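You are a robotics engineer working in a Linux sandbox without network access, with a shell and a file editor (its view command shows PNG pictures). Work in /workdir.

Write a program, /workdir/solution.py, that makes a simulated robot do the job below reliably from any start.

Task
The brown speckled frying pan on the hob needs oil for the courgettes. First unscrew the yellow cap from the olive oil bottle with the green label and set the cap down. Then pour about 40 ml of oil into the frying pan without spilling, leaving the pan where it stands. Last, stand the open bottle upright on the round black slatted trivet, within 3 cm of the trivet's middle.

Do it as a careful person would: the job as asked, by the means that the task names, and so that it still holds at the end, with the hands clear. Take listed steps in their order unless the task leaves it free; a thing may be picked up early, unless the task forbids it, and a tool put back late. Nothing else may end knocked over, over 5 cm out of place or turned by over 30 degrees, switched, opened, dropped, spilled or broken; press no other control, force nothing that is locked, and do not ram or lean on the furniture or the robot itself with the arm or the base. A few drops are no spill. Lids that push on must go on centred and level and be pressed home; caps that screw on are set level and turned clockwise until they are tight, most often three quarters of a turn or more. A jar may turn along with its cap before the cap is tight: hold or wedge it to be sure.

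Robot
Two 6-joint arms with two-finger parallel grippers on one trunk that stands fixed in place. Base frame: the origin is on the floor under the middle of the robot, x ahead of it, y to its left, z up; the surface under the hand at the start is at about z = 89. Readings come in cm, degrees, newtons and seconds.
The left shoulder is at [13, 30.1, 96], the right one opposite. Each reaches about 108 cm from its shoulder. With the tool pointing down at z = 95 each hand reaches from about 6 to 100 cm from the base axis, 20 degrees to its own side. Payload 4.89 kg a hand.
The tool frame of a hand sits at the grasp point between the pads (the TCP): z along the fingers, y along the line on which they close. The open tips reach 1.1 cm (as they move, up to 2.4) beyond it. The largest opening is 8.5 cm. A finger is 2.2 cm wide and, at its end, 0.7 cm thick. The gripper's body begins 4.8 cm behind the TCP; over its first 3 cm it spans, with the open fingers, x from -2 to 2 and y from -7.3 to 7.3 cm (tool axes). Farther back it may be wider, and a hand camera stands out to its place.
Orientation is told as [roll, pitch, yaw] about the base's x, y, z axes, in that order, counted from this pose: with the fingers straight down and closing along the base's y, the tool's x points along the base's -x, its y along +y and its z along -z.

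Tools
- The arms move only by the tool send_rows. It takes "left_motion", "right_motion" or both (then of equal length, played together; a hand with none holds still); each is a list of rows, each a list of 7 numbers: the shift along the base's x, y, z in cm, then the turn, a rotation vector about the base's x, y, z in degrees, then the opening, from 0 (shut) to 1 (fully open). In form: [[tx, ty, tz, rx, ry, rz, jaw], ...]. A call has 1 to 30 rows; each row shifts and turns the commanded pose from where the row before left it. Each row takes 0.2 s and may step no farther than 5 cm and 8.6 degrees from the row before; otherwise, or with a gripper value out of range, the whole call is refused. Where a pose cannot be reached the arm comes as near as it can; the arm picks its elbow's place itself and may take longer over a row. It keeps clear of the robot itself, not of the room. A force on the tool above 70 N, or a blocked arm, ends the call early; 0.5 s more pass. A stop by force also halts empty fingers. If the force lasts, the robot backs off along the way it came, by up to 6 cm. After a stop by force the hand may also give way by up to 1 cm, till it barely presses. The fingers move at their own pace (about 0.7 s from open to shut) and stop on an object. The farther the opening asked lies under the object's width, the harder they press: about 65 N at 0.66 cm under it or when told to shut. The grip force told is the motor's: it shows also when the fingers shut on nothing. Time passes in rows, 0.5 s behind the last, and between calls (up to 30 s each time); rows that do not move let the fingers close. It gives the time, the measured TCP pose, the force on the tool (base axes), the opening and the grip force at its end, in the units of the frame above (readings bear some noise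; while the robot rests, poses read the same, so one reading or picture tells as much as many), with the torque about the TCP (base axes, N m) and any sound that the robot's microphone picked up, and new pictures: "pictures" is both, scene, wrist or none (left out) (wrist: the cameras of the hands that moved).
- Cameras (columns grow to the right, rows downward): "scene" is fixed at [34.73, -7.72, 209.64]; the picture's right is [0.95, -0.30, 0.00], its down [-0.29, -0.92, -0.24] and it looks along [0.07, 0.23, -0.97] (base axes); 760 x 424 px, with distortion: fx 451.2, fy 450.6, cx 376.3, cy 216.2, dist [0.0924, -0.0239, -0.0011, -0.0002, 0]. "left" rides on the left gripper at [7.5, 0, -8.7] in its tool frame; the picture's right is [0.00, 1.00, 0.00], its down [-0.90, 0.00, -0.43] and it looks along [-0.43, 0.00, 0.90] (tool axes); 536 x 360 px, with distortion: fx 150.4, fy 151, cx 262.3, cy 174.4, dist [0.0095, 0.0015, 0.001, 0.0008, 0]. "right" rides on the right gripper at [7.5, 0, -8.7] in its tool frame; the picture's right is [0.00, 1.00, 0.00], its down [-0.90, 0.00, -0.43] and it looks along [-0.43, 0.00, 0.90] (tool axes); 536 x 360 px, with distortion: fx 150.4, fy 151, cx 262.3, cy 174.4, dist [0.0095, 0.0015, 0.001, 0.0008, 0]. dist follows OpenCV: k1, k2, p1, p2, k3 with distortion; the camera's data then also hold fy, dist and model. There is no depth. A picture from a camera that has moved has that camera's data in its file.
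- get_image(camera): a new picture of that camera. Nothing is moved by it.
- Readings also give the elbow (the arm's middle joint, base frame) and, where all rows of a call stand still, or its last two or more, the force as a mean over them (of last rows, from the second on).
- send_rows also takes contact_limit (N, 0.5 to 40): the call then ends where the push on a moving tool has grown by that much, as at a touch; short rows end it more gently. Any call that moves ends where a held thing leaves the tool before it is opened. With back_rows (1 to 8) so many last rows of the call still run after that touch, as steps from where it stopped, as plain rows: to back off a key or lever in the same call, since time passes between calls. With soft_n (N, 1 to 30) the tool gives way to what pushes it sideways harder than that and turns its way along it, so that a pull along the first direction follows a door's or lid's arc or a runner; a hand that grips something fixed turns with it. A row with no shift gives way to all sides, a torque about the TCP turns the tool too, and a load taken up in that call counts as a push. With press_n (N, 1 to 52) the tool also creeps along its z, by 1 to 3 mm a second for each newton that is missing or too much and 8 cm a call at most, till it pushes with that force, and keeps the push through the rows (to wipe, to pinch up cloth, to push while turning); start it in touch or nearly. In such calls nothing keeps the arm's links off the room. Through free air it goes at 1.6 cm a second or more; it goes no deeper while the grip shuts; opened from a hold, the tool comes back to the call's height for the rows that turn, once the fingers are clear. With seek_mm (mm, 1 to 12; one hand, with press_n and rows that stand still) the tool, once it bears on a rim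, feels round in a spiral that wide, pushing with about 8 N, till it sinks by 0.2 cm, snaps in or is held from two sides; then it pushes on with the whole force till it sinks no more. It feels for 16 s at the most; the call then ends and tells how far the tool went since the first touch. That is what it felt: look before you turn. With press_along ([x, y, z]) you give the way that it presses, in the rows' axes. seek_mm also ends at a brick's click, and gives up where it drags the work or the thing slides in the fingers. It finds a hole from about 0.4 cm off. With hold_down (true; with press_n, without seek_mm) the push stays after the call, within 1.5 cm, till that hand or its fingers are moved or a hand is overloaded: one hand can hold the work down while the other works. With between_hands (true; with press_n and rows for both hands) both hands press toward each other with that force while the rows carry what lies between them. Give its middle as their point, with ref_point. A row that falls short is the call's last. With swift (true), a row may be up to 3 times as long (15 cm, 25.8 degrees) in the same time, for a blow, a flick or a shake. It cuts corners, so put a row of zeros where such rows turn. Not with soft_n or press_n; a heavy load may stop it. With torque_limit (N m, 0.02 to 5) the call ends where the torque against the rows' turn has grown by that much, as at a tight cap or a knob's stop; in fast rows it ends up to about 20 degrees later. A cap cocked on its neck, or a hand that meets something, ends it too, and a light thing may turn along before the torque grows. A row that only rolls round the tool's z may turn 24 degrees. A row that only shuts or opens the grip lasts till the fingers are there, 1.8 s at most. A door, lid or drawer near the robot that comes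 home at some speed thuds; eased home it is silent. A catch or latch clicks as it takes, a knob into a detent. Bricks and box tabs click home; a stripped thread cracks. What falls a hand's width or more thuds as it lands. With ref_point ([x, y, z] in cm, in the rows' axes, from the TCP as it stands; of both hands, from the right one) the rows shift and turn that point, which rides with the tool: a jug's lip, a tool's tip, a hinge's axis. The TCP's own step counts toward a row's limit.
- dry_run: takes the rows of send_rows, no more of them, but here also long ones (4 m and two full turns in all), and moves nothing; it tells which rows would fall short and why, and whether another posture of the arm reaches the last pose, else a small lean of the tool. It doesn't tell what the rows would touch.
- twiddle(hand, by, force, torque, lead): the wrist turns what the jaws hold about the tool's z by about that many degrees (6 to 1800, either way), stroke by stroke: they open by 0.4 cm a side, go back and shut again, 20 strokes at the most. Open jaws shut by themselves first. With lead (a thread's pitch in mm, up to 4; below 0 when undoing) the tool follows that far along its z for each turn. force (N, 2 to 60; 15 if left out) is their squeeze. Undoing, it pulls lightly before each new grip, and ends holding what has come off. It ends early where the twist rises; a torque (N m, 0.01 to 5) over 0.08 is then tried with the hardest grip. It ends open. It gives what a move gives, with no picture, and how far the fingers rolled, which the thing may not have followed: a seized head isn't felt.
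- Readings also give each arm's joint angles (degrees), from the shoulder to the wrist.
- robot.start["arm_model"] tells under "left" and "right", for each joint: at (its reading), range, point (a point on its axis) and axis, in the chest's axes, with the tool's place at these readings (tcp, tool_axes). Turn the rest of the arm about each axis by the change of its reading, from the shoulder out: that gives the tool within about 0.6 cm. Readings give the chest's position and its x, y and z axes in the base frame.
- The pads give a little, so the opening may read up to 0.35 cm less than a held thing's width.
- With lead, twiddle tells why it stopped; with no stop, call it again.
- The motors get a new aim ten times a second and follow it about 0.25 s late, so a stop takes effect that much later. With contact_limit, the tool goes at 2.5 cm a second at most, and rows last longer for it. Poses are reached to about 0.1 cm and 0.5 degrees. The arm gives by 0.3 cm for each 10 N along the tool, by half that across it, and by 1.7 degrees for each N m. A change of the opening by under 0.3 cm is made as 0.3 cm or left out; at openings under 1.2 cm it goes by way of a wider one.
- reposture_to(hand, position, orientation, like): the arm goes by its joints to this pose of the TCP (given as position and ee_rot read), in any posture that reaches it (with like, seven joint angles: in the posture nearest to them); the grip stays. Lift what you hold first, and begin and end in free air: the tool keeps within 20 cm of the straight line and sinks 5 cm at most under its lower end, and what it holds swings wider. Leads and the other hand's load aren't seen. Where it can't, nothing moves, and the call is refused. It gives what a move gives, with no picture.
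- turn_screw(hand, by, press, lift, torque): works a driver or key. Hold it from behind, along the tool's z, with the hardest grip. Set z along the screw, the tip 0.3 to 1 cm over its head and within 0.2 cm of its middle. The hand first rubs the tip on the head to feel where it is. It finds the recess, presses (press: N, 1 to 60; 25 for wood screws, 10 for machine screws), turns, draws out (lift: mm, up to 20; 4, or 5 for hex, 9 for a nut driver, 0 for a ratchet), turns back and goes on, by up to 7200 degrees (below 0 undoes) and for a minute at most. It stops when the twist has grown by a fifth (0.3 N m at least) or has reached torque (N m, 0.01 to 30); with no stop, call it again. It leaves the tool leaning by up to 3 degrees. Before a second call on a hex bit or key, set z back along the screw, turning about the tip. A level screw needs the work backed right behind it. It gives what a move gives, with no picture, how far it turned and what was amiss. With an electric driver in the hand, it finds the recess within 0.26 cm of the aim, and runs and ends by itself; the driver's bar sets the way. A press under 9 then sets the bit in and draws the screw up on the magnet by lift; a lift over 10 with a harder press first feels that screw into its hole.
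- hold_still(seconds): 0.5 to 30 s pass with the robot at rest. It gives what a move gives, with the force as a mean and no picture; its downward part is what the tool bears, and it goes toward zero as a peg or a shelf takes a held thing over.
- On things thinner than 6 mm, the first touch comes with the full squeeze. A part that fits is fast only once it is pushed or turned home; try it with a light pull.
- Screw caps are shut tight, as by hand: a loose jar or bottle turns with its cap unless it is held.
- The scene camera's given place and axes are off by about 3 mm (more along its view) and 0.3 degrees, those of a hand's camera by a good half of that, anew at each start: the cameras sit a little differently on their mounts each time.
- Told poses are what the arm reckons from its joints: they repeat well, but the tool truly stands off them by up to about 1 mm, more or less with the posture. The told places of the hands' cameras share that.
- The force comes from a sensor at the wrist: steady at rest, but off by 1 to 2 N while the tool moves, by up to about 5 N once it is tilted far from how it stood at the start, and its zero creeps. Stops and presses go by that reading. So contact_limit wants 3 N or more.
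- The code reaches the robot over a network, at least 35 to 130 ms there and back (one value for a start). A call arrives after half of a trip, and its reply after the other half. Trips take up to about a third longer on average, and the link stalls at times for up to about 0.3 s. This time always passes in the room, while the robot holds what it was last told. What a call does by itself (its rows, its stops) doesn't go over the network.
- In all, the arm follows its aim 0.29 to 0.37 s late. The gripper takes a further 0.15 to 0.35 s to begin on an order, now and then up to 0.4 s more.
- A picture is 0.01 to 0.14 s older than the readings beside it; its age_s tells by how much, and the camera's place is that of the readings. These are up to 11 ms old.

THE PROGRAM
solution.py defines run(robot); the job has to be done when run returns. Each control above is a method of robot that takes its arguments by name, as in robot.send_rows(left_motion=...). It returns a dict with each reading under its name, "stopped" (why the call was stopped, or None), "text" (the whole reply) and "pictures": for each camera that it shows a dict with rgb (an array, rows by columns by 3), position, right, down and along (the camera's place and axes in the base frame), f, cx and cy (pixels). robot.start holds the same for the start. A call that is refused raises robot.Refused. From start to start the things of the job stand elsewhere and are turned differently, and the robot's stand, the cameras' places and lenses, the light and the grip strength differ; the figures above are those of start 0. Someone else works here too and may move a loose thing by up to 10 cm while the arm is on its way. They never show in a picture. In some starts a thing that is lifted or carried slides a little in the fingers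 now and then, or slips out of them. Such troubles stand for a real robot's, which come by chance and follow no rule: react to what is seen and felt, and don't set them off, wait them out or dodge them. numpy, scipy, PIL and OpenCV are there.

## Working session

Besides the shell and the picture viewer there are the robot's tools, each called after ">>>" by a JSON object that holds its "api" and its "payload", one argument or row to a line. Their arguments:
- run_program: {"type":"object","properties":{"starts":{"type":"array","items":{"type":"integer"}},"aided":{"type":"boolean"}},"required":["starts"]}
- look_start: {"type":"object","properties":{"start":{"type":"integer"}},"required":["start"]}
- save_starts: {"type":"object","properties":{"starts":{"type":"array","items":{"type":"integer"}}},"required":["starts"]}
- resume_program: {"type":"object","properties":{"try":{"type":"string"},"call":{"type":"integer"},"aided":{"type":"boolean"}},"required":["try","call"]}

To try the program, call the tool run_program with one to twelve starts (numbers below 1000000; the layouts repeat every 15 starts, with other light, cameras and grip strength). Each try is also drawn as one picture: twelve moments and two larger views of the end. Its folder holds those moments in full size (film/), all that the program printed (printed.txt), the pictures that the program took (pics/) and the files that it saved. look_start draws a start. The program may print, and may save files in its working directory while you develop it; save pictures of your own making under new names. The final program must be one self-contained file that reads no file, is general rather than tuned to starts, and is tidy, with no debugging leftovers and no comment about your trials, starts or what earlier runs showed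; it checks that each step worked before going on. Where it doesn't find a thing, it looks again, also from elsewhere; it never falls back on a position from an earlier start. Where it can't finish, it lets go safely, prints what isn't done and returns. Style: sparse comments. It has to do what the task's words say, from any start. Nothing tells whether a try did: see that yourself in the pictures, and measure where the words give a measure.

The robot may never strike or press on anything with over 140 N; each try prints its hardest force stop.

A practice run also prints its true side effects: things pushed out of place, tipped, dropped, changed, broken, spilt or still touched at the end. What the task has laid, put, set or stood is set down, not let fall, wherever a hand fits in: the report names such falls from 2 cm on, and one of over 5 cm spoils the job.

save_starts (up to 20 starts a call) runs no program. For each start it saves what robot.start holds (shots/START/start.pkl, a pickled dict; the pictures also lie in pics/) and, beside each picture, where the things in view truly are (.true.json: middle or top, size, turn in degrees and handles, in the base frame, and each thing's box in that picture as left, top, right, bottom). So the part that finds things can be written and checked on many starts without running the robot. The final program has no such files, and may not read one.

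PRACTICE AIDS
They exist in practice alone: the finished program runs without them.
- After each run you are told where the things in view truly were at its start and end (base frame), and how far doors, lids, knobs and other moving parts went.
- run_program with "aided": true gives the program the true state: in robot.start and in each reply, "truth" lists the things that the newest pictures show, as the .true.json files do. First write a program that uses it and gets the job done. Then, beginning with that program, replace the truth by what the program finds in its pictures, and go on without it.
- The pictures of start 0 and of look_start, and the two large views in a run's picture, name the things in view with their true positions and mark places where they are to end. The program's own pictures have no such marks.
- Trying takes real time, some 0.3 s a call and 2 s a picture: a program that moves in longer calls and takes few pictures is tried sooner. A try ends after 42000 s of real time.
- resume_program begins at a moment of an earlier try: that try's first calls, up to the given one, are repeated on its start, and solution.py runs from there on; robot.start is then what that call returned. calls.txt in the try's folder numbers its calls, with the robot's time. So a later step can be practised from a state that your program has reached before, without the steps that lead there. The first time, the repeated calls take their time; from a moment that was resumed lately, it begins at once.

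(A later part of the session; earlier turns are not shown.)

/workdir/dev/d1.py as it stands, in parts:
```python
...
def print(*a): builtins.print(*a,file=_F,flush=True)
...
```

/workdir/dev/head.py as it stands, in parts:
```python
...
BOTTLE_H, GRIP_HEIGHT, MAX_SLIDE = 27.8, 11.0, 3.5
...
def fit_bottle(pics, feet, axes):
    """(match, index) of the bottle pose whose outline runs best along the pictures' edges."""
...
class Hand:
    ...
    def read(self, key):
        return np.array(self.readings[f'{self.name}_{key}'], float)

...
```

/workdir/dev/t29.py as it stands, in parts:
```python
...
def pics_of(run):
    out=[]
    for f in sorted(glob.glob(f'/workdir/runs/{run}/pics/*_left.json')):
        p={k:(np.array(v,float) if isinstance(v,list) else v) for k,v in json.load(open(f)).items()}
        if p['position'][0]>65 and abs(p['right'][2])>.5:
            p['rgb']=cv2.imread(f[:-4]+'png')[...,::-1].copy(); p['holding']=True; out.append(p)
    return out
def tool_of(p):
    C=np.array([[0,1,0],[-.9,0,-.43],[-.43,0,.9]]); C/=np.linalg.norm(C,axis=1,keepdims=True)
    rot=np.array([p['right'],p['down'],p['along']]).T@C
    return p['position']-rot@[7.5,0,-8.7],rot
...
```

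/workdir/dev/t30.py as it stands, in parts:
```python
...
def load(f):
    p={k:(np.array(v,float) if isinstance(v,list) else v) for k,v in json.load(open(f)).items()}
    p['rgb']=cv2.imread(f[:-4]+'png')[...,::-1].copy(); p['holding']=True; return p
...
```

>>> {"api": "run_program", "payload": {
  "starts": [64,67,74,60,62,72]
}}

```text
start 64: the program ran to its end; ended at 226 s after 101 calls; force stops 0; side effects: none; picture: runs/025_start64/film.png
truly, at the start (base frame, cm): olive oil bottle middle [35.6, 49.0, 102.9], turned 52.0 degrees; frying pan middle [85.6, 48.0, 97.2], turned 159.0 degrees; trivet top [41.6, 17.4, 90.8], turned -175.0 degrees; lid middle [35.6, 49.0, 116.1], turned 52.0 degrees; yellow gas valve middle [47.0, 60.8, 116.8], turned to 0.0 degrees (shut 0.0, open 90.0); front right knob middle [55.4, 5.4, 91.7], turned to 0.0 degrees (shut 0.0, open 170.0); trivet middle [41.6, 17.4, 89.9], turned -175.0 degrees; steel lid middle [71.3, -0.8, 103.8], turned -90.0 degrees; back right knob middle [55.4, 13.4, 91.7], turned to 0.0 degrees (shut 0.0, open 170.0); middle knob middle [55.4, 21.4, 91.7], turned to 0.0 degrees (shut 0.0, open 170.0)
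truly, at the end (base frame, cm): olive oil bottle middle [41.4, 17.3, 104.7], turned -9.0 degrees; frying pan middle [85.6, 48.0, 97.2], turned 159.0 degrees; trivet middle [41.6, 17.4, 89.9], turned -175.0 degrees; back right knob middle [55.4, 13.4, 91.7], turned to 0.0 degrees (shut 0.0, open 170.0); middle knob middle [55.4, 21.4, 91.7], turned to 0.0 degrees (shut 0.0, open 170.0); oven temperature dial middle [21.7, 4.4, 79.6], turned to 0.0 degrees (shut 0.0, open 260.0); front right knob middle [55.4, 5.4, 91.7], turned to 0.0 degrees (shut 0.0, open 170.0); back left knob middle [55.4, 29.4, 91.7], turned to 0.0 degrees (shut 0.0, open 170.0); front left knob middle [55.4, 37.4, 91.7], turned to 0.0 degrees (shut 0.0, open 170.0); oven mode dial middle [21.7, 38.4, 79.6], turned to 0.0 degrees (shut 0.0, open 270.0); steel lid middle [71.3, -0.8, 103.8], turned -90.0 degrees; lid middle [42.3, -20.0, 90.0], turned 141.0 degrees; steel pot middle [71.3, -0.8, 97.7], turned -87.0 degrees; courgette slice middle [59.6, -32.2, 92.7], turned -118.0 degrees; courgette slice middle [61.7, -31.5, 92.6], turned -128.0 degrees; straight courgette middle [38.6, -34.9, 91.5], turned -90.0 degrees
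truly, parts that move: yellow gas valve turns from 0 (shut) to 90 (open) degrees: 0 at the start, 0 to 0 on the way, 0 at the end; front right knob turns from 0 (shut) to 170 (open) degrees: 0 at the start, 0 to 0 on the way, 0 at the end; back right knob turns from 0 (shut) to 170 (open) degrees: 0 at the start, 0 to 0 on the way, 0 at the end; middle knob turns from 0 (shut) to 170 (open) degrees: 0 at the start, 0 to 0 on the way, 0 at the end; hood light switch slides from 0 (shut) to 20 (open) mm: 20 at the start, 20 to 20 on the way, 20 at the end; hood fan switch slides from 0 (shut) to 20 (open) mm: 0 at the start, 0 to 0 on the way, 0 at the end; back left knob turns from 0 (shut) to 170 (open) degrees: 0 at the start, 0 to 0 on the way, 0 at the end; front left knob turns from 0 (shut) to 170 (open) degrees: 0 at the start, 0 to 0 on the way, 0 at the end
fault case None
Poured about 37 ml.
The bottle stands about 0.2 cm from the middle of the trivet.

start 67: the program ran to its end; ended at 223 s after 103 calls; force stops 0; side effects: none; picture: runs/025_start67/film.png
truly, at the start (base frame, cm): olive oil bottle middle [39.6, 41.2, 102.9], turned -156.0 degrees; frying pan middle [90.6, 43.0, 97.2], turned 159.0 degrees; trivet top [38.3, -7.6, 90.8], turned -107.0 degrees; lid middle [39.6, 41.2, 116.1], turned -156.0 degrees; yellow gas valve middle [52.0, 55.9, 116.8], turned to 0.0 degrees (shut 0.0, open 90.0); trivet middle [38.3, -7.6, 89.9], turned -107.0 degrees
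truly, at the end (base frame, cm): olive oil bottle middle [38.5, -8.2, 104.7], turned 76.0 degrees; frying pan middle [90.6, 43.0, 97.2], turned 159.0 degrees; trivet top [38.3, -7.6, 90.8], turned -107.0 degrees; trivet middle [38.3, -7.6, 89.9], turned -107.0 degrees; oven temperature dial middle [26.7, -0.6, 79.6], turned to 0.0 degrees (shut 0.0, open 260.0); lid middle [42.0, -22.5, 90.0], turned -65.0 degrees; straight courgette middle [43.6, -39.9, 91.5], turned -90.0 degrees; front right knob middle [60.4, 0.4, 91.7], turned to 0.0 degrees (shut 0.0, open 170.0); back right knob middle [60.4, 8.4, 91.7], turned to 0.0 degrees (shut 0.0, open 170.0); courgette slice middle [62.2, -37.9, 93.2], turned 167.0 degrees; middle knob middle [60.4, 16.4, 91.7], turned to 0.0 degrees (shut 0.0, open 170.0); courgette slice middle [64.6, -37.2, 92.7], turned -118.0 degrees; courgette slice middle [64.1, -40.2, 92.2], turned -133.0 degrees; courgette slice middle [66.7, -36.4, 92.6], turned -128.0 degrees; courgette slice middle [63.2, -42.9, 91.3], turned -73.0 degrees; courgette slice middle [67.5, -36.4, 92.5], turned -128.0 degrees
truly, parts that move: yellow gas valve turns from 0 (shut) to 90 (open) degrees: 0 at the start, 0 to 0 on the way, 0 at the end; front left knob turns from 0 (shut) to 170 (open) degrees: 0 at the start, 0 to 0 on the way, 0 at the end; back left knob turns from 0 (shut) to 170 (open) degrees: 0 at the start, 0 to 0 on the way, 0 at the end; middle knob turns from 0 (shut) to 170 (open) degrees: 0 at the start, 0 to 0 on the way, 0 at the end; back right knob turns from 0 (shut) to 170 (open) degrees: 0 at the start, 0 to 0 on the way, 0 at the end; front right knob turns from 0 (shut) to 170 (open) degrees: 0 at the start, 0 to 0 on the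 way, 0 at the end; oven mode dial turns from 0 (shut) to 270 (open) degrees: 0 at the start, 0 to 0 on the way, 0 at the end; oven temperature dial turns from 0 (shut) to 260 (open) degrees: 0 at the start, 0 to 0 on the way, 0 at the end
fault case None
Poured about 37 ml.
The bottle stands about 0.4 cm from the middle of the trivet.

start 74: the program ran to its end; ended at 208 s after 100 calls; force stops 0; side effects: none; picture: runs/025_start74/film.png
truly, at the start (base frame, cm): olive oil bottle middle [26.9, 36.4, 102.9], turned -130.0 degrees; frying pan middle [85.6, 43.0, 97.2], turned 159.0 degrees; trivet top [34.3, -4.0, 90.8], turned 154.0 degrees; lid middle [26.9, 36.4, 116.1], turned -130.0 degrees; yellow gas valve middle [47.0, 55.9, 116.8], turned to 0.0 degrees (shut 0.0, open 90.0); courgette slice middle [59.6, -37.2, 92.7], turned -118.0 degrees; courgette slice middle [61.7, -36.4, 92.6], turned -128.0 degrees; courgette slice middle [62.5, -36.4, 92.5], turned -128.0 degrees; courgette slice middle [59.1, -40.2, 92.2], turned -133.0 degrees; courgette slice middle [65.2, -36.0, 91.6], turned 162.0 degrees; courgette slice middle [58.2, -42.9, 91.3], turned -73.0 degrees; straight courgette middle [38.6, -39.9, 91.5], turned -90.0 degrees; courgette slice middle [59.8, -44.5, 91.9], turned -83.0 degrees; courgette slice middle [67.0, -40.6, 92.7], turned -110.0 degrees; courgette slice middle [66.6, -41.6, 92.9], turned -110.0 degrees; courgette slice middle [66.0, -43.0, 93.2], turned -111.0 degrees
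truly, at the end (base frame, cm): olive oil bottle middle [34.2, -4.6, 104.7], turned 108.0 degrees; frying pan middle [85.6, 43.0, 97.2], turned 159.0 degrees; trivet top [34.3, -4.0, 90.8], turned 154.0 degrees; trivet middle [34.3, -4.0, 89.9], turned 154.0 degrees; oven temperature dial middle [21.7, -0.6, 79.6], turned to 0.0 degrees (shut 0.0, open 260.0); lid middle [42.5, -18.3, 90.0], turned -40.0 degrees; front right knob middle [55.4, 0.4, 91.7], turned to 0.0 degrees (shut 0.0, open 170.0); back right knob middle [55.4, 8.4, 91.7], turned to 0.0 degrees (shut 0.0, open 170.0); straight courgette middle [38.6, -39.9, 91.5], turned -90.0 degrees; middle knob middle [55.4, 16.4, 91.7], turned to 0.0 degrees (shut 0.0, open 170.0); courgette slice middle [59.6, -37.2, 92.7], turned -118.0 degrees; courgette slice middle [61.7, -36.4, 92.6], turned -128.0 degrees; back left knob middle [55.4, 24.4, 91.7], turned to 0.0 degrees (shut 0.0, open 170.0); courgette slice middle [62.5, -36.4, 92.5], turned -128.0 degrees; courgette slice middle [65.2, -36.0, 91.6], turned 162.0 degrees; courgette slice middle [60.5, -47.3, 91.9], turned -33.0 degrees
truly, parts that move: yellow gas valve turns from 0 (shut) to 90 (open) degrees: 0 at the start, 0 to 0 on the way, 0 at the end; hood light switch slides from 0 (shut) to 20 (open) mm: 20 at the start, 20 to 20 on the way, 20 at the end; hood fan switch slides from 0 (shut) to 20 (open) mm: 0 at the start, 0 to 0 on the way, 0 at the end; front left knob turns from 0 (shut) to 170 (open) degrees: 0 at the start, 0 to 0 on the way, 0 at the end; back left knob turns from 0 (shut) to 170 (open) degrees: 0 at the start, 0 to 0 on the way, 0 at the end; middle knob turns from 0 (shut) to 170 (open) degrees: 0 at the start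, 0 to 0 on the way, 0 at the end; back right knob turns from 0 (shut) to 170 (open) degrees: 0 at the start, 0 to 0 on the way, 0 at the end; front right knob turns from 0 (shut) to 170 (open) degrees: 0 at the start, 0 to 0 on the way, 0 at the end
fault case None
Poured about 44 ml.
The bottle stands about 0.0 cm from the middle of the trivet.

start 60: the program ran to its end; ended at 251 s after 123 calls; force stops 0; side effects: none; picture: runs/025_start60/film.png
truly, at the start (base frame, cm): olive oil bottle middle [40.9, 23.3, 102.9], turned 61.0 degrees; frying pan middle [85.6, 43.0, 97.2], turned 159.0 degrees; trivet top [41.1, -2.2, 90.8], turned -149.0 degrees; lid middle [40.9, 23.3, 116.1], turned 61.0 degrees; courgette slice middle [59.6, -37.2, 92.7], turned -118.0 degrees; yellow gas valve middle [47.0, 55.9, 116.8], turned to 0.0 degrees (shut 0.0, open 90.0); courgette slice middle [61.7, -36.4, 92.6], turned -128.0 degrees; courgette slice middle [62.5, -36.4, 92.5], turned -128.0 degrees; courgette slice middle [59.1, -40.2, 92.2], turned -133.0 degrees; courgette slice middle [65.2, -36.0, 91.6], turned 162.0 degrees; courgette slice middle [58.2, -42.9, 91.3], turned -73.0 degrees; straight courgette middle [38.6, -39.9, 91.5], turned -90.0 degrees; courgette slice middle [66.2, -36.5, 91.3], turned 162.0 degrees; courgette slice middle [60.1, -42.7, 91.2], turned -83.0 degrees; courgette slice middle [59.8, -44.5, 91.9], turned -83.0 degrees; courgette slice middle [67.0, -40.6, 92.7], turned -110.0 degrees
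truly, at the end (base frame, cm): olive oil bottle middle [40.9, -2.7, 104.7], turned -45.0 degrees; frying pan middle [85.6, 43.0, 97.2], turned 159.0 degrees; trivet top [41.1, -2.2, 90.8], turned -149.0 degrees; trivet middle [41.1, -2.2, 89.9], turned -149.0 degrees; front right knob middle [55.4, 0.4, 91.7], turned to 0.0 degrees (shut 0.0, open 170.0); lid middle [42.0, -20.1, 90.0], turned 152.0 degrees; back right knob middle [55.4, 8.4, 91.7], turned to 0.0 degrees (shut 0.0, open 170.0); middle knob middle [55.4, 16.4, 91.7], turned to 0.0 degrees (shut 0.0, open 170.0); courgette slice middle [57.2, -37.9, 93.2], turned 167.0 degrees; straight courgette middle [38.6, -39.9, 91.5], turned -90.0 degrees; back left knob middle [55.4, 24.4, 91.7], turned to 0.0 degrees (shut 0.0, open 170.0); courgette slice middle [59.6, -37.2, 92.7], turned -118.0 degrees; courgette slice middle [61.7, -36.4, 92.6], turned -128.0 degrees; courgette slice middle [59.1, -40.2, 92.2], turned -133.0 degrees; courgette slice middle [62.5, -36.4, 92.5], turned -128.0 degrees; courgette slice middle [58.2, -42.9, 91.3], turned -73.0 degrees
truly, parts that move: yellow gas valve turns from 0 (shut) to 90 (open) degrees: 0 at the start, 0 to 0 on the way, 0 at the end; hood light switch slides from 0 (shut) to 20 (open) mm: 20 at the start, 20 to 20 on the way, 20 at the end; front left knob turns from 0 (shut) to 170 (open) degrees: 0 at the start, 0 to 0 on the way, 0 at the end; back left knob turns from 0 (shut) to 170 (open) degrees: 0 at the start, 0 to 0 on the way, 0 at the end; middle knob turns from 0 (shut) to 170 (open) degrees: 0 at the start, 0 to 0 on the way, 0 at the end; back right knob turns from 0 (shut) to 170 (open) degrees: 0 at the start, 0 to 0 on the way, 0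 at the end; front right knob turns from 0 (shut) to 170 (open) degrees: 0 at the start, 0 to 0 on the way, 0 at the end; oven temperature dial turns from 0 (shut) to 260 (open) degrees: 0 at the start, 0 to 0 on the way, 0 at the end
fault case (5.0, 'none')
not seated 4.8
Poured about 42 ml.
The bottle stands about 0.0 cm from the middle of the trivet.

start 62: the program ran to its end; ended at 266 s after 133 calls; force stops 0; side effects: none; picture: runs/025_start62/film.png
truly, at the start (base frame, cm): olive oil bottle middle [42.2, 25.8, 102.9], turned -12.0 degrees; frying pan middle [85.6, 43.0, 97.2], turned 159.0 degrees; trivet top [39.4, -12.4, 90.8], turned -169.0 degrees; lid middle [42.2, 25.8, 116.1], turned -12.0 degrees; yellow gas valve middle [47.0, 55.9, 116.8], turned to 0.0 degrees (shut 0.0, open 90.0); straight courgette middle [38.6, -39.9, 91.5], turned -90.0 degrees; front left knob middle [55.4, 32.4, 91.7], turned to 0.0 degrees (shut 0.0, open 170.0); trivet middle [39.4, -12.4, 89.9], turned -169.0 degrees; back left knob middle [55.4, 24.4, 91.7], turned to 0.0 degrees (shut 0.0, open 170.0); courgette slice middle [59.6, -37.2, 92.7], turned -118.0 degrees; courgette slice middle [59.1, -40.2, 92.2], turned -133.0 degrees; courgette slice middle [61.7, -36.4, 92.6], turned -128.0 degrees; courgette slice middle [62.5, -36.4, 92.5], turned -128.0 degrees; middle knob middle [55.4, 16.4, 91.7], turned to 0.0 degrees (shut 0.0, open 170.0); courgette slice middle [58.2, -42.9, 91.3], turned -73.0 degrees
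truly, at the end (base frame, cm): olive oil bottle middle [38.8, -12.6, 104.7], turned -129.0 degrees; frying pan middle [85.6, 43.0, 97.2], turned 159.0 degrees; trivet middle [39.4, -12.4, 89.9], turned -169.0 degrees; lid middle [43.9, -26.4, 90.0], turned 80.0 degrees; front right knob middle [55.4, 0.4, 91.7], turned to 0.0 degrees (shut 0.0, open 170.0); back right knob middle [55.4, 8.4, 91.7], turned to 0.0 degrees (shut 0.0, open 170.0); straight courgette middle [38.6, -39.9, 91.5], turned -90.0 degrees; courgette slice middle [59.6, -37.2, 92.7], turned -118.0 degrees; middle knob middle [55.4, 16.4, 91.7], turned to 0.0 degrees (shut 0.0, open 170.0); courgette slice middle [59.1, -40.2, 92.2], turned -133.0 degrees; courgette slice middle [58.2, -42.9, 91.3], turned -73.0 degrees; courgette slice middle [61.7, -36.4, 92.6], turned -128.0 degrees; courgette slice middle [59.8, -44.5, 91.9], turned -83.0 degrees; courgette slice middle [62.5, -36.4, 92.5], turned -128.0 degrees; courgette slice middle [60.5, -47.3, 91.9], turned -33.0 degrees; courgette slice middle [60.8, -48.2, 92.0], turned -38.0 degrees
truly, parts that move: yellow gas valve turns from 0 (shut) to 90 (open) degrees: 0 at the start, 0 to 0 on the way, 0 at the end; front left knob turns from 0 (shut) to 170 (open) degrees: 0 at the start, 0 to 0 on the way, 0 at the end; back left knob turns from 0 (shut) to 170 (open) degrees: 0 at the start, 0 to 0 on the way, 0 at the end; middle knob turns from 0 (shut) to 170 (open) degrees: 0 at the start, 0 to 0 on the way, 0 at the end; back right knob turns from 0 (shut) to 170 (open) degrees: 0 at the start, 0 to 0 on the way, 0 at the end; front right knob turns from 0 (shut) to 170 (open) degrees: 0 at the start, 0 to 0 on the way, 0 at the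 end
fault case (6.3, 'lift')
not seated 6.4
not seated 6.0
Poured about 40 ml.
The bottle stands about 0.2 cm from the middle of the trivet.

start 72: the program ran to its end; ended at 264 s after 130 calls; force stops 0; side effects: none; picture: runs/025_start72/film.png
truly, at the start (base frame, cm): olive oil bottle middle [43.9, 36.9, 102.9], turned -5.0 degrees; frying pan middle [90.6, 43.0, 97.2], turned 159.0 degrees; trivet top [47.8, -10.8, 90.8], turned 145.0 degrees; lid middle [43.9, 36.9, 116.1], turned -5.0 degrees; trivet middle [47.8, -10.8, 89.9], turned 145.0 degrees; yellow gas valve middle [52.0, 55.8, 116.8], turned to 0.0 degrees (shut 0.0, open 90.0); front right knob middle [60.4, 0.4, 91.7], turned to 0.0 degrees (shut 0.0, open 170.0); back right knob middle [60.4, 8.4, 91.7], turned to 0.0 degrees (shut 0.0, open 170.0)
truly, at the end (base frame, cm): olive oil bottle middle [47.7, -11.3, 104.7], turned -116.0 degrees; frying pan middle [90.6, 43.0, 97.2], turned 159.0 degrees; trivet top [47.8, -10.8, 90.8], turned 145.0 degrees; lid middle [34.5, -14.1, 90.0], turned 88.0 degrees; trivet middle [47.8, -10.8, 89.9], turned 145.0 degrees; front right knob middle [60.4, 0.4, 91.7], turned to 0.0 degrees (shut 0.0, open 170.0); back right knob middle [60.4, 8.4, 91.7], turned to 0.0 degrees (shut 0.0, open 170.0); middle knob middle [60.4, 16.4, 91.7], turned to 0.0 degrees (shut 0.0, open 170.0); straight courgette middle [43.6, -39.9, 91.5], turned -90.0 degrees; courgette slice middle [64.6, -37.2, 92.7], turned -118.0 degrees; courgette slice middle [64.1, -40.2, 92.2], turned -133.0 degrees; courgette slice middle [66.7, -36.5, 92.6], turned -128.0 degrees; courgette slice middle [67.5, -36.4, 92.5], turned -128.0 degrees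; courgette slice middle [63.2, -42.9, 91.3], turned -73.0 degrees; courgette slice middle [64.8, -44.5, 91.9], turned -83.0 degrees; courgette slice middle [65.5, -47.3, 91.9], turned -33.0 degrees
truly, parts that move: yellow gas valve turns from 0 (shut) to 90 (open) degrees: 0 at the start, 0 to 0 on the way, 0 at the end; front right knob turns from 0 (shut) to 170 (open) degrees: 0 at the start, 0 to 0 on the way, 0 at the end; back right knob turns from 0 (shut) to 170 (open) degrees: 0 at the start, 0 to 0 on the way, 0 at the end; front left knob turns from 0 (shut) to 170 (open) degrees: 0 at the start, 0 to 0 on the way, 0 at the end; back left knob turns from 0 (shut) to 170 (open) degrees: 0 at the start, 0 to 0 on the way, 0 at the end; middle knob turns from 0 (shut) to 170 (open) degrees: 0 at the start, 0 to 0 on the way, 0 at the end; oven mode dial turns from 0 (shut) to 270 (open) degrees: 0 at the start, 0 to 0 on the way, 0 at the end; oven temperature dial turns from 0 (shut) to 260 (open) degrees: 0 at the start, 0 to 0 on the way, 0 at the end
fault case (4.5, 'dry')
not seated 4.8
not seated 4.8
Poured about 36 ml.
The bottle stands about 0.0 cm from the middle of the trivet.
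```

```bash
cd /workdir; cat dev/head.py dev/job.py > solution.py; for s in 64 67 74; do echo == $s; awk '/twiddle/{f=1} f' runs/025_start$s/notes.txt | grep -v -e right -e find_pan | cut -c1-150 | grep -e find_held -e hold_still -e TIP -e puddle -e standing -e 'w 8' ; done
```

```text
== 64
135.5 left hold_still [46.57, 4.19, 101.98] [-86.8, 90.0, 82.5] F [-0.61, -0.81, -10.08] w 7.47 
139.0 left hold_still [46.57, 4.21, 107.95] [-91.7, 90.0, 77.7] F [-1.04, -1.8, -9.34] w 7.47 
   find_held_bottle (0.39999999999999947, 1, array([-11.4,   0. ,   0.2]))
140.5 left hold_still [46.57, 4.21, 107.95] [-87.9, 90.0, 81.5] F [-1.03, -1.79, -9.33] w 7.47 
   find_held_bottle (0.39999999999999947, -2, array([-11.39,   0.  ,  -0.4 ]))
   find_held_bottle (0.39999999999999947, -3, array([-11.38,  -0.  ,  -0.8 ]))
TIP 84
   find_held_bottle (0.39999999999999947, -1, array([-11.4,   0. ,  -0.2]))
   puddle_ml 0.0
TIP 86
   find_held_bottle (0.39999999999999947, -2, array([-11.39,   0.  ,  -0.4 ]))
   puddle_ml 0.0
TIP 88
   find_held_bottle (0.39999999999999947, -2, array([-11.39,   0.  ,  -0.4 ]))
   puddle_ml 0.0
TIP 90
   find_held_bottle (0.39999999999999947, -2, array([-11.39,   0.  ,  -0.4 ]))
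   puddle_ml 0.0
TIP 92
   find_held_bottle (0.39999999999999947, -2, array([-11.39,   0.  ,  -0.4 ]))
   puddle_ml 3.0519295206141908
TIP 94.12843502673046
   find_held_bottle (1.1999999999999993, 1, array([-12.2 ,   0.  ,   0.21]))
   puddle_ml 27.301006950792647
TIP 93.39570687334283
   find_held_bottle (1.5999999999999992, 3, array([-12.58,  -0.  ,   0.46]))
   puddle_ml 36.825374753010706
   find_held_bottle (1.9999999999999991, 0, array([-13. ,  -0. ,  -0.4]))
   find_held_bottle (2.3999999999999986, 3, array([-13.38,  -0.  ,   0.5 ]))
216.3 left hold_still [41.45, 17.19, 107.22] [-2.1, 87.2, -176.4] F [-0.69, -0.96, -8.43] w 7.25 
221.1 left send_rows [41.49, 17.22, 103.73] [-1.6, 87.1, -175.8] F [-1.4, -1.2, -1.9] w 8.51 
223.3 left send_rows [31.53, 16.28, 103.7] [0.7, 89.8, -173.2] F [-1.7, -1.0, -1.9] w 8.51 
   find_standing_bottle (0.5553934440456376, array([41.25, 17.05]))
== 67
126.2 left hold_still [47.29, 8.96, 101.98] [-112.4, 89.7, 62.7] F [-2.27, -8.67, -7.32] w 7.51 
129.6 left hold_still [47.34, 9.0, 108.01] [-112.8, 89.7, 62.4] F [-2.19, -8.19, -7.4] w 7.51 
   find_held_bottle (-4.440892098500626e-16, 0, array([-11. ,  -0. ,  -0.4]))
130.9 left hold_still [47.34, 9.0, 108.01] [-113.0, 89.7, 62.2] F [-2.18, -8.2, -7.4] w 7.51 
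   find_held_bottle (0.7999999999999994, 2, array([-11.79,  -0.  ,   0.01]))
   find_held_bottle (-4.440892098500626e-16, -1, array([-11.  ,   0.  ,  -0.19]))
TIP 84
   find_held_bottle (0.39999999999999947, 5, array([-11.36,  -0.  ,   0.79]))
   puddle_ml 0.0
TIP 86
   find_held_bottle (0.39999999999999947, 4, array([-11.37,  -0.  ,   0.6 ]))
   puddle_ml 0.0
TIP 88
   find_held_bottle (0.7999999999999994, 3, array([-11.78,   0.  ,   0.62]))
   puddle_ml 0.0
TIP 90
   find_held_bottle (1.5999999999999992, 6, array([-12.53,  -0.  ,   1.12]))
   puddle_ml 0.0
TIP 92
   find_held_bottle (1.5999999999999992, 6, array([-12.53,  -0.  ,   1.12]))
   puddle_ml 1.1595740399262482
TIP 94.38891387923348
   find_held_bottle (1.5999999999999992, 6, array([-12.53,  -0.  ,   1.12]))
   puddle_ml 20.143905474505416
TIP 93.51372714863474
   find_held_bottle (1.9999999999999991, 9, array([-12.84,  -0.  ,   1.43]))
   puddle_ml 31.580247289137752
TIP 93.39973099298405
   find_held_bottle (1.9999999999999991, 9, array([-12.84,  -0.  ,   1.43]))
   puddle_ml 36.65916660236686
   find_held_bottle (1.9999999999999991, 4, array([-12.97,  -0.  ,   0.71]))
   find_held_bottle (3.1999999999999993, 6, array([-14.12,  -0.  ,   0.88]))
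213.2 left hold_still [38.78, -8.22, 107.9] [2.4, 84.0, 153.5] F [-2.96, -7.52, -5.61] w 7.24 
218.0 left send_rows [38.82, -8.3, 104.58] [2.5, 84.0, 153.6] F [-3.1, -7.4, 1.0] w 8.52 
220.1 left send_rows [30.03, -3.41, 104.56] [-88.4, 89.5, 62.9] F [-2.9, -8.2, 1.3] w 8.52 
   find_standing_bottle (0.4870438867001886, array([38.45, -8.4 ]))
== 74
123.2 left hold_still [45.73, 8.34, 102.09] [-145.1, 90.0, 28.9] F [-3.95, 1.09, -3.99] w 7.48 
126.5 left hold_still [45.75, 8.3, 108.11] [-142.6, 90.0, 31.4] F [-3.76, 1.33, -3.99] w 7.48 
   find_held_bottle (0.39999999999999947, -1, array([-11.4,  -0. ,  -0.8]))
127.8 left hold_still [45.75, 8.3, 108.12] [-145.9, 90.0, 28.1] F [-3.78, 1.33, -3.99] w 7.48 
   find_held_bottle (0.39999999999999947, -1, array([-11.4,  -0. ,  -0.6]))
   find_held_bottle (0.7999999999999994, 6, array([-11.74,   0.  ,   1.23]))
TIP 84
   find_held_bottle (-0.40000000000000036, 1, array([-10.6 ,   0.  ,   0.78]))
   puddle_ml 0.0
TIP 86
   find_held_bottle (0.7999999999999994, 8, array([-11.69,   0.  ,   2.04]))
   puddle_ml 0.0
TIP 88
   find_held_bottle (-0.40000000000000036, 1, array([-10.6 ,   0.  ,   0.78]))
   puddle_ml 0.0
TIP 90
   find_held_bottle (-0.40000000000000036, 1, array([-10.6 ,   0.  ,   0.78]))
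   puddle_ml 0.0
TIP 92
   find_held_bottle (-1.6, 5, array([-9.36,  0.  ,  1.22]))
   puddle_ml 6.939095559500157
TIP 93.67927106855628
   find_held_bottle (0.39999999999999947, 0, array([-11.4,  -0. ,  -0.4]))
   puddle_ml 22.912745823833276
TIP 94.15876824476948
   find_held_bottle (0.39999999999999947, 0, array([-11.4,  -0. ,  -0.4]))
   puddle_ml 43.8061454407833
   find_held_bottle (0.39999999999999947, 1, array([-11.4,  -0. ,  -0.4]))
   find_held_bottle (0.7999999999999994, 1, array([-11.8 ,  -0.  ,  -0.39]))
198.8 left hold_still [34.53, -4.76, 105.63] [-14.8, 89.0, 138.1] F [-3.92, 1.56, -2.15] w 7.24 
203.5 left send_rows [34.56, -4.79, 102.52] [-8.8, 89.1, 144.1] F [-4.1, 1.8, 4.2] w 8.53 
205.6 left send_rows [25.6, -0.24, 102.47] [29.7, 89.6, -177.5] F [-3.8, 1.9, 4.3] w 8.53 
   find_standing_bottle (0.5059964276750328, array([34. , -4.5]))
```

```bash
cd /workdir; for s in 60 62 72; do echo == $s; awk '/twiddle/{f=1} f' runs/025_start$s/notes.txt | grep -v -e right -e find_pan | cut -c1-150 | grep -e find_held -e TIP -e puddle -e standing | sed 's/array//' | tr '\n' ';' | tr -s ' ' | cut -c1-1500; echo; done
```

```text
== 60
 find_held_bottle (4.799999999999999, -11, ([-15.51, 0. , -2.81])); find_standing_bottle (0.5279713743944341, ([45.74, 10.82])); find_held_bottle (0.39999999999999947, 3, ([-11.38, 0. , 1. ])); find_held_bottle (-4.440892098500626e-16, 3, ([-10.98, 0. , 1.18])); find_held_bottle (-4.440892098500626e-16, 0, ([-11. , 0. , 0.2]));TIP 84; find_held_bottle (-4.440892098500626e-16, -2, ([-10.99, 0. , -0.38])); puddle_ml 0.0;TIP 86; find_held_bottle (0.39999999999999947, 0, ([-11.4, 0. , 0. ])); puddle_ml 0.0;TIP 88; find_held_bottle (-4.440892098500626e-16, 4, ([-10.97, 0. , 1.37])); puddle_ml 0.0;TIP 90; find_held_bottle (-4.440892098500626e-16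, -1, ([-11. , 0. , -0.19])); puddle_ml 0.0;TIP 92; find_held_bottle (-4.440892098500626e-16, 4, ([-10.97, 0. , 1.37])); puddle_ml 3.3647110691802427;TIP 94.08916534002371; find_held_bottle (-4.440892098500626e-16, 4, ([-10.97, 0. , 1.37])); puddle_ml 16.86701670795593;TIP 94.11060865682065; find_held_bottle (-4.440892098500626e-16, -1, ([-11. , 0. , -0.19])); puddle_ml 33.83172966955982;TIP 93.19474716621285; find_held_bottle (0.39999999999999947, 5, ([-11.36, 0. , 1.39])); puddle_ml 42.383939823221155; find_held_bottle (-4.440892098500626e-16, 4, ([-10.97, 0. , 1.37])); find_held_bottle (0.39999999999999947, 0, ([-11.4, 0. , 0.2])); find_standing_bottle (0.4847524631921708, ([40.75, -2.75]));

== 62
 find_held_bottle (6.399999999999999, -4, ([-17.36, -0. , -1.41])); find_held_bottle (6.399999999999999, -2, ([-17.39, -0. , -0.81])); find_held_bottle (5.999999999999998, -3, ([-16.98, -0. , -1.49])); find_held_bottle (5.999999999999998, 0, ([-17. , -0. , -0.2])); find_standing_bottle (0.48333779164463836, ([45.96, 8.42])); find_held_bottle (0.7999999999999994, 5, ([-11.76, 0. , 1.63])); find_held_bottle (0.39999999999999947, 3, ([-11.38, 0. , 1. ])); find_held_bottle (-4.440892098500626e-16, -6, ([-10.94, -0. , -1.55]));TIP 84; find_held_bottle (-1.2000000000000002, 3, ([-9.79, 0. , 0.91])); puddle_ml 0.0;TIP 86; find_held_bottle (-1.2000000000000002, 3, ([-9.79, 0. , 0.91])); puddle_ml 0.0;TIP 88; find_held_bottle (0.7999999999999994, 6, ([-11.74, 0. , 1.63])); puddle_ml 0.0;TIP 90; find_held_bottle (-1.2000000000000002, 3, ([-9.79, 0. , 0.91])); puddle_ml 0.0;TIP 92; find_held_bottle (-1.2000000000000002, 3, ([-9.79, 0. , 0.91])); puddle_ml 6.193714785777093;TIP 93.76022944321478; find_held_bottle (0.39999999999999947, 5, ([-11.36, 0. , 1.39])); puddle_ml 20.26868936732786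;TIP 93.30946017241982; find_held_bottle (0.39999999999999947, 5, ([-11.36, 0. , 1.39])); puddle_ml 32.45110940004774;TIP 93.01349182337549; find_held_bottle (0.7999999999999994, 6, ([-11.74, 0. , 1.43])); puddle_ml 40.13241892052999; find_held_bottle (-4.440892098500626e-16, -1, ([-11. , 0. , 0.21])); find_held_bottle (0.39999999999999947, 1, ([-11.4, 0. , 0.4])); find_standing_bottle (0.470962445702168

== 72
 find_held_bottle (4.399999999999999, -4, ([-15.36, 0. , -0.87])); find_held_bottle (4.399999999999999, -5, ([-15.34, 0. , -1.34])); find_held_bottle (4.399999999999999, 20, ([-14.47, 0. , 5.47]));TIP 84; find_held_bottle (4.399999999999999, -9, ([-15.21, -0. , -3.01])); puddle_ml 0.0;TIP 86; find_held_bottle (4.399999999999999, -9, ([-15.21, -0. , -3.01])); puddle_ml 0.0;TIP 88; find_held_bottle (4.399999999999999, -8, ([-15.25, -0. , -2.74])); puddle_ml 0.0;TIP 90; find_held_bottle (4.399999999999999, 20, ([-14.47, 0. , 5.47])); puddle_ml 1.0759354737103766;TIP 92.4018406508781; find_held_bottle (4.399999999999999, -8, ([-15.25, -0. , -2.74])); puddle_ml 20.931025049286983;TIP 91.35049871356895; find_held_bottle (4.799999999999999, -8, ([-15.65, -0. , -2.8 ])); find_held_bottle (4.799999999999999, 0, ([-15.8, 0. , 0. ])); find_held_bottle (4.799999999999999, 1, ([-15.8 , 0. , 0.48])); find_standing_bottle (0.4671816772479672, ([46.82, 9.22])); find_held_bottle (0.39999999999999947, 1, ([-11.4, -0. , -0.2])); find_held_bottle (0.39999999999999947, 2, ([-11.39, 0. , 0.4 ])); puddle_ml 27.48872975052041;TIP 92.22967885822527; find_held_bottle (-4.440892098500626e-16, 3, ([-10.98, -0. , 0.38])); puddle_ml 36.24804597495321; find_held_bottle (-0.40000000000000036, 7, ([-10.52, -0. , 1.09])); find_held_bottle (0.39999999999999947, 1, ([-11.4, 0. , 0.2])); find_standing_bottle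 (0.5114783958858652, ([ 47.75, -11.25]));
```

```bash
cd /workdir/dev; cat > t31.py <<'E'
from t30 import *
lean,outward,slide=(v.ravel() for v in np.meshgrid(np.arange(-20,21),np.arange(-.6,.7,.2),np.arange(-2,10.1,.4)))
axes=np.column_stack([np.cos(np.radians(lean)),0*lean,-np.sin(np.radians(lean))])
feet=np.outer(outward,[0,0,1])-(GRIP_HEIGHT+slide)[:,None]*axes
def two(p):
    pos,rot=tool_of(p); out=[]
    for k in (slide<3.5,slide>=3.5):
        m,b=fit_bottle([p],pos+feet[k]@rot.T,axes[k]@rot.T); out+=[m,slide[k][b]]
    return out
for run in sorted(glob.glob('/workdir/runs/02[1345]_*')+glob.glob('/workdir/runs/014*')):
    P=pics_of(run.split('/')[-1])
    for f in sorted(glob.glob(run+'/pics/*_left.json')):
        p=load(f); pos,rot=tool_of(p)
        if pos[2]>106 and rot[2,0]>.95 and pos[0]>30 and abs(pos[2]-108.3)<1.2 or (abs(pos[2]-118)<.3 and rot[2,0]>.95): P.append(p)
    if not P: continue
    R=np.array([two(p) for p in P]); d=R[:,0]-R[:,2]
    print(run[14:],len(P),'margins',np.round(np.sort(d),2)[:6],'low best',np.round(R[:,[0,2]].max(1).min(),2))
E
python3 t31.py
```

```text
014_start3 6 margins [0.04 0.05 0.07 0.09 0.1  0.1 ] low best 0.3
014_start5 10 margins [0.03 0.07 0.07 0.07 0.07 0.08] low best 0.32
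021_start40 11 margins [0.1  0.1  0.1  0.11 0.11 0.11] low best 0.31
021_start41 10 margins [0.1  0.11 0.11 0.11 0.11 0.12] low best 0.3
021_start42 11 margins [0.09 0.09 0.09 0.09 0.09 0.09] low best 0.27
021_start43 10 margins [0.1  0.1  0.11 0.11 0.11 0.12] low best 0.31
021_start44 10 margins [0.08 0.11 0.11 0.12 0.12 0.12] low best 0.28
021_start48 10 margins [0.09 0.11 0.11 0.11 0.11 0.11] low best 0.34
023_start40 13 margins [0.09 0.1  0.1  0.1  0.1  0.1 ] low best 0.31
023_start41 13 margins [0.05 0.05 0.09 0.09 0.11 0.11] low best 0.26
023_start42 11 margins [0.11 0.11 0.11 0.11 0.12 0.12] low best 0.31
023_start43 10 margins [0.09 0.09 0.09 0.09 0.1  0.1 ] low best 0.3
023_start44 9 margins [0.04 0.13 0.14 0.14 0.14 0.14] low best 0.32
024_start60 10 margins [0.1  0.1  0.11 0.11 0.11 0.11] low best 0.31
024_start61 10 margins [0.1  0.1  0.11 0.12 0.12 0.12] low best 0.36
024_start62 10 margins [0.08 0.11 0.12 0.13 0.13 0.13] low best 0.29
024_start64 6 margins [-0.1  -0.08 -0.08 -0.05 -0.03  0.02] low best 0.19
024_start65 9 margins [0.06 0.08 0.09 0.09 0.1  0.1 ] low best 0.31
024_start66 11 margins [0.07 0.08 0.09 0.1  0.11 0.11] low best 0.33
024_start67 11 margins [-0.07 -0.07 -0.06 -0.06 -0.05 -0.05] low best 0.29
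024_start68 10 margins [0.11 0.12 0.12 0.12 0.13 0.13] low best 0.32
024_start69 10 margins [0.08 0.09 0.09 0.1  0.1  0.1 ] low best 0.29
024_start72 9 margins [0.12 0.13 0.13 0.13 0.14 0.14] low best 0.32
024_start74 10 margins [0.01 0.04 0.08 0.08 0.08 0.09] low best 0.3
024_start78 10 margins [0.05 0.06 0.07 0.08 0.08 0.08] low best 0.34
025_start60 13 margins [0.08 0.11 0.12 0.12 0.12 0.13] low best 0.34
025_start62 15 margins [-0.16 -0.08  0.08  0.08  0.09  0.1 ] low best 0.27
025_start64 11 margins [0.06 0.09 0.09 0.09 0.09 0.1 ] low best 0.32
025_start67 12 margins [0.04 0.06 0.06 0.07 0.07 0.07] low best 0.32
025_start72 14 margins [-0.11 -0.08 -0.08 -0.07 -0.07 -0.07] low best 0.31
025_start74 12 margins [0.02 0.07 0.08 0.08 0.08 0.08] low best 0.3
```

```bash
cd /workdir; cat dev/head.py dev/job.py > solution.py; cp solution.py dev/final_b.py; python3 - <<'E'
import ast,re,collections
s=open('solution.py').read(); t=ast.parse(s)
names=collections.Counter(re.findall(r'\b\w+\b',s))
for n in ast.walk(t):
    if isinstance(n,(ast.FunctionDef,ast.ClassDef)) and names[n.name]<2: print('unused',n.name)
    if isinstance(n,ast.Name) and isinstance(n.ctx,ast.Store) and names[n.id]<2: print('unused',n.id)
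print(max(map(len,s.splitlines())),len(s.splitlines()),re.findall(r'open\(|truth|pickle',s))
E
```

```text
unused run
120 763 []
```

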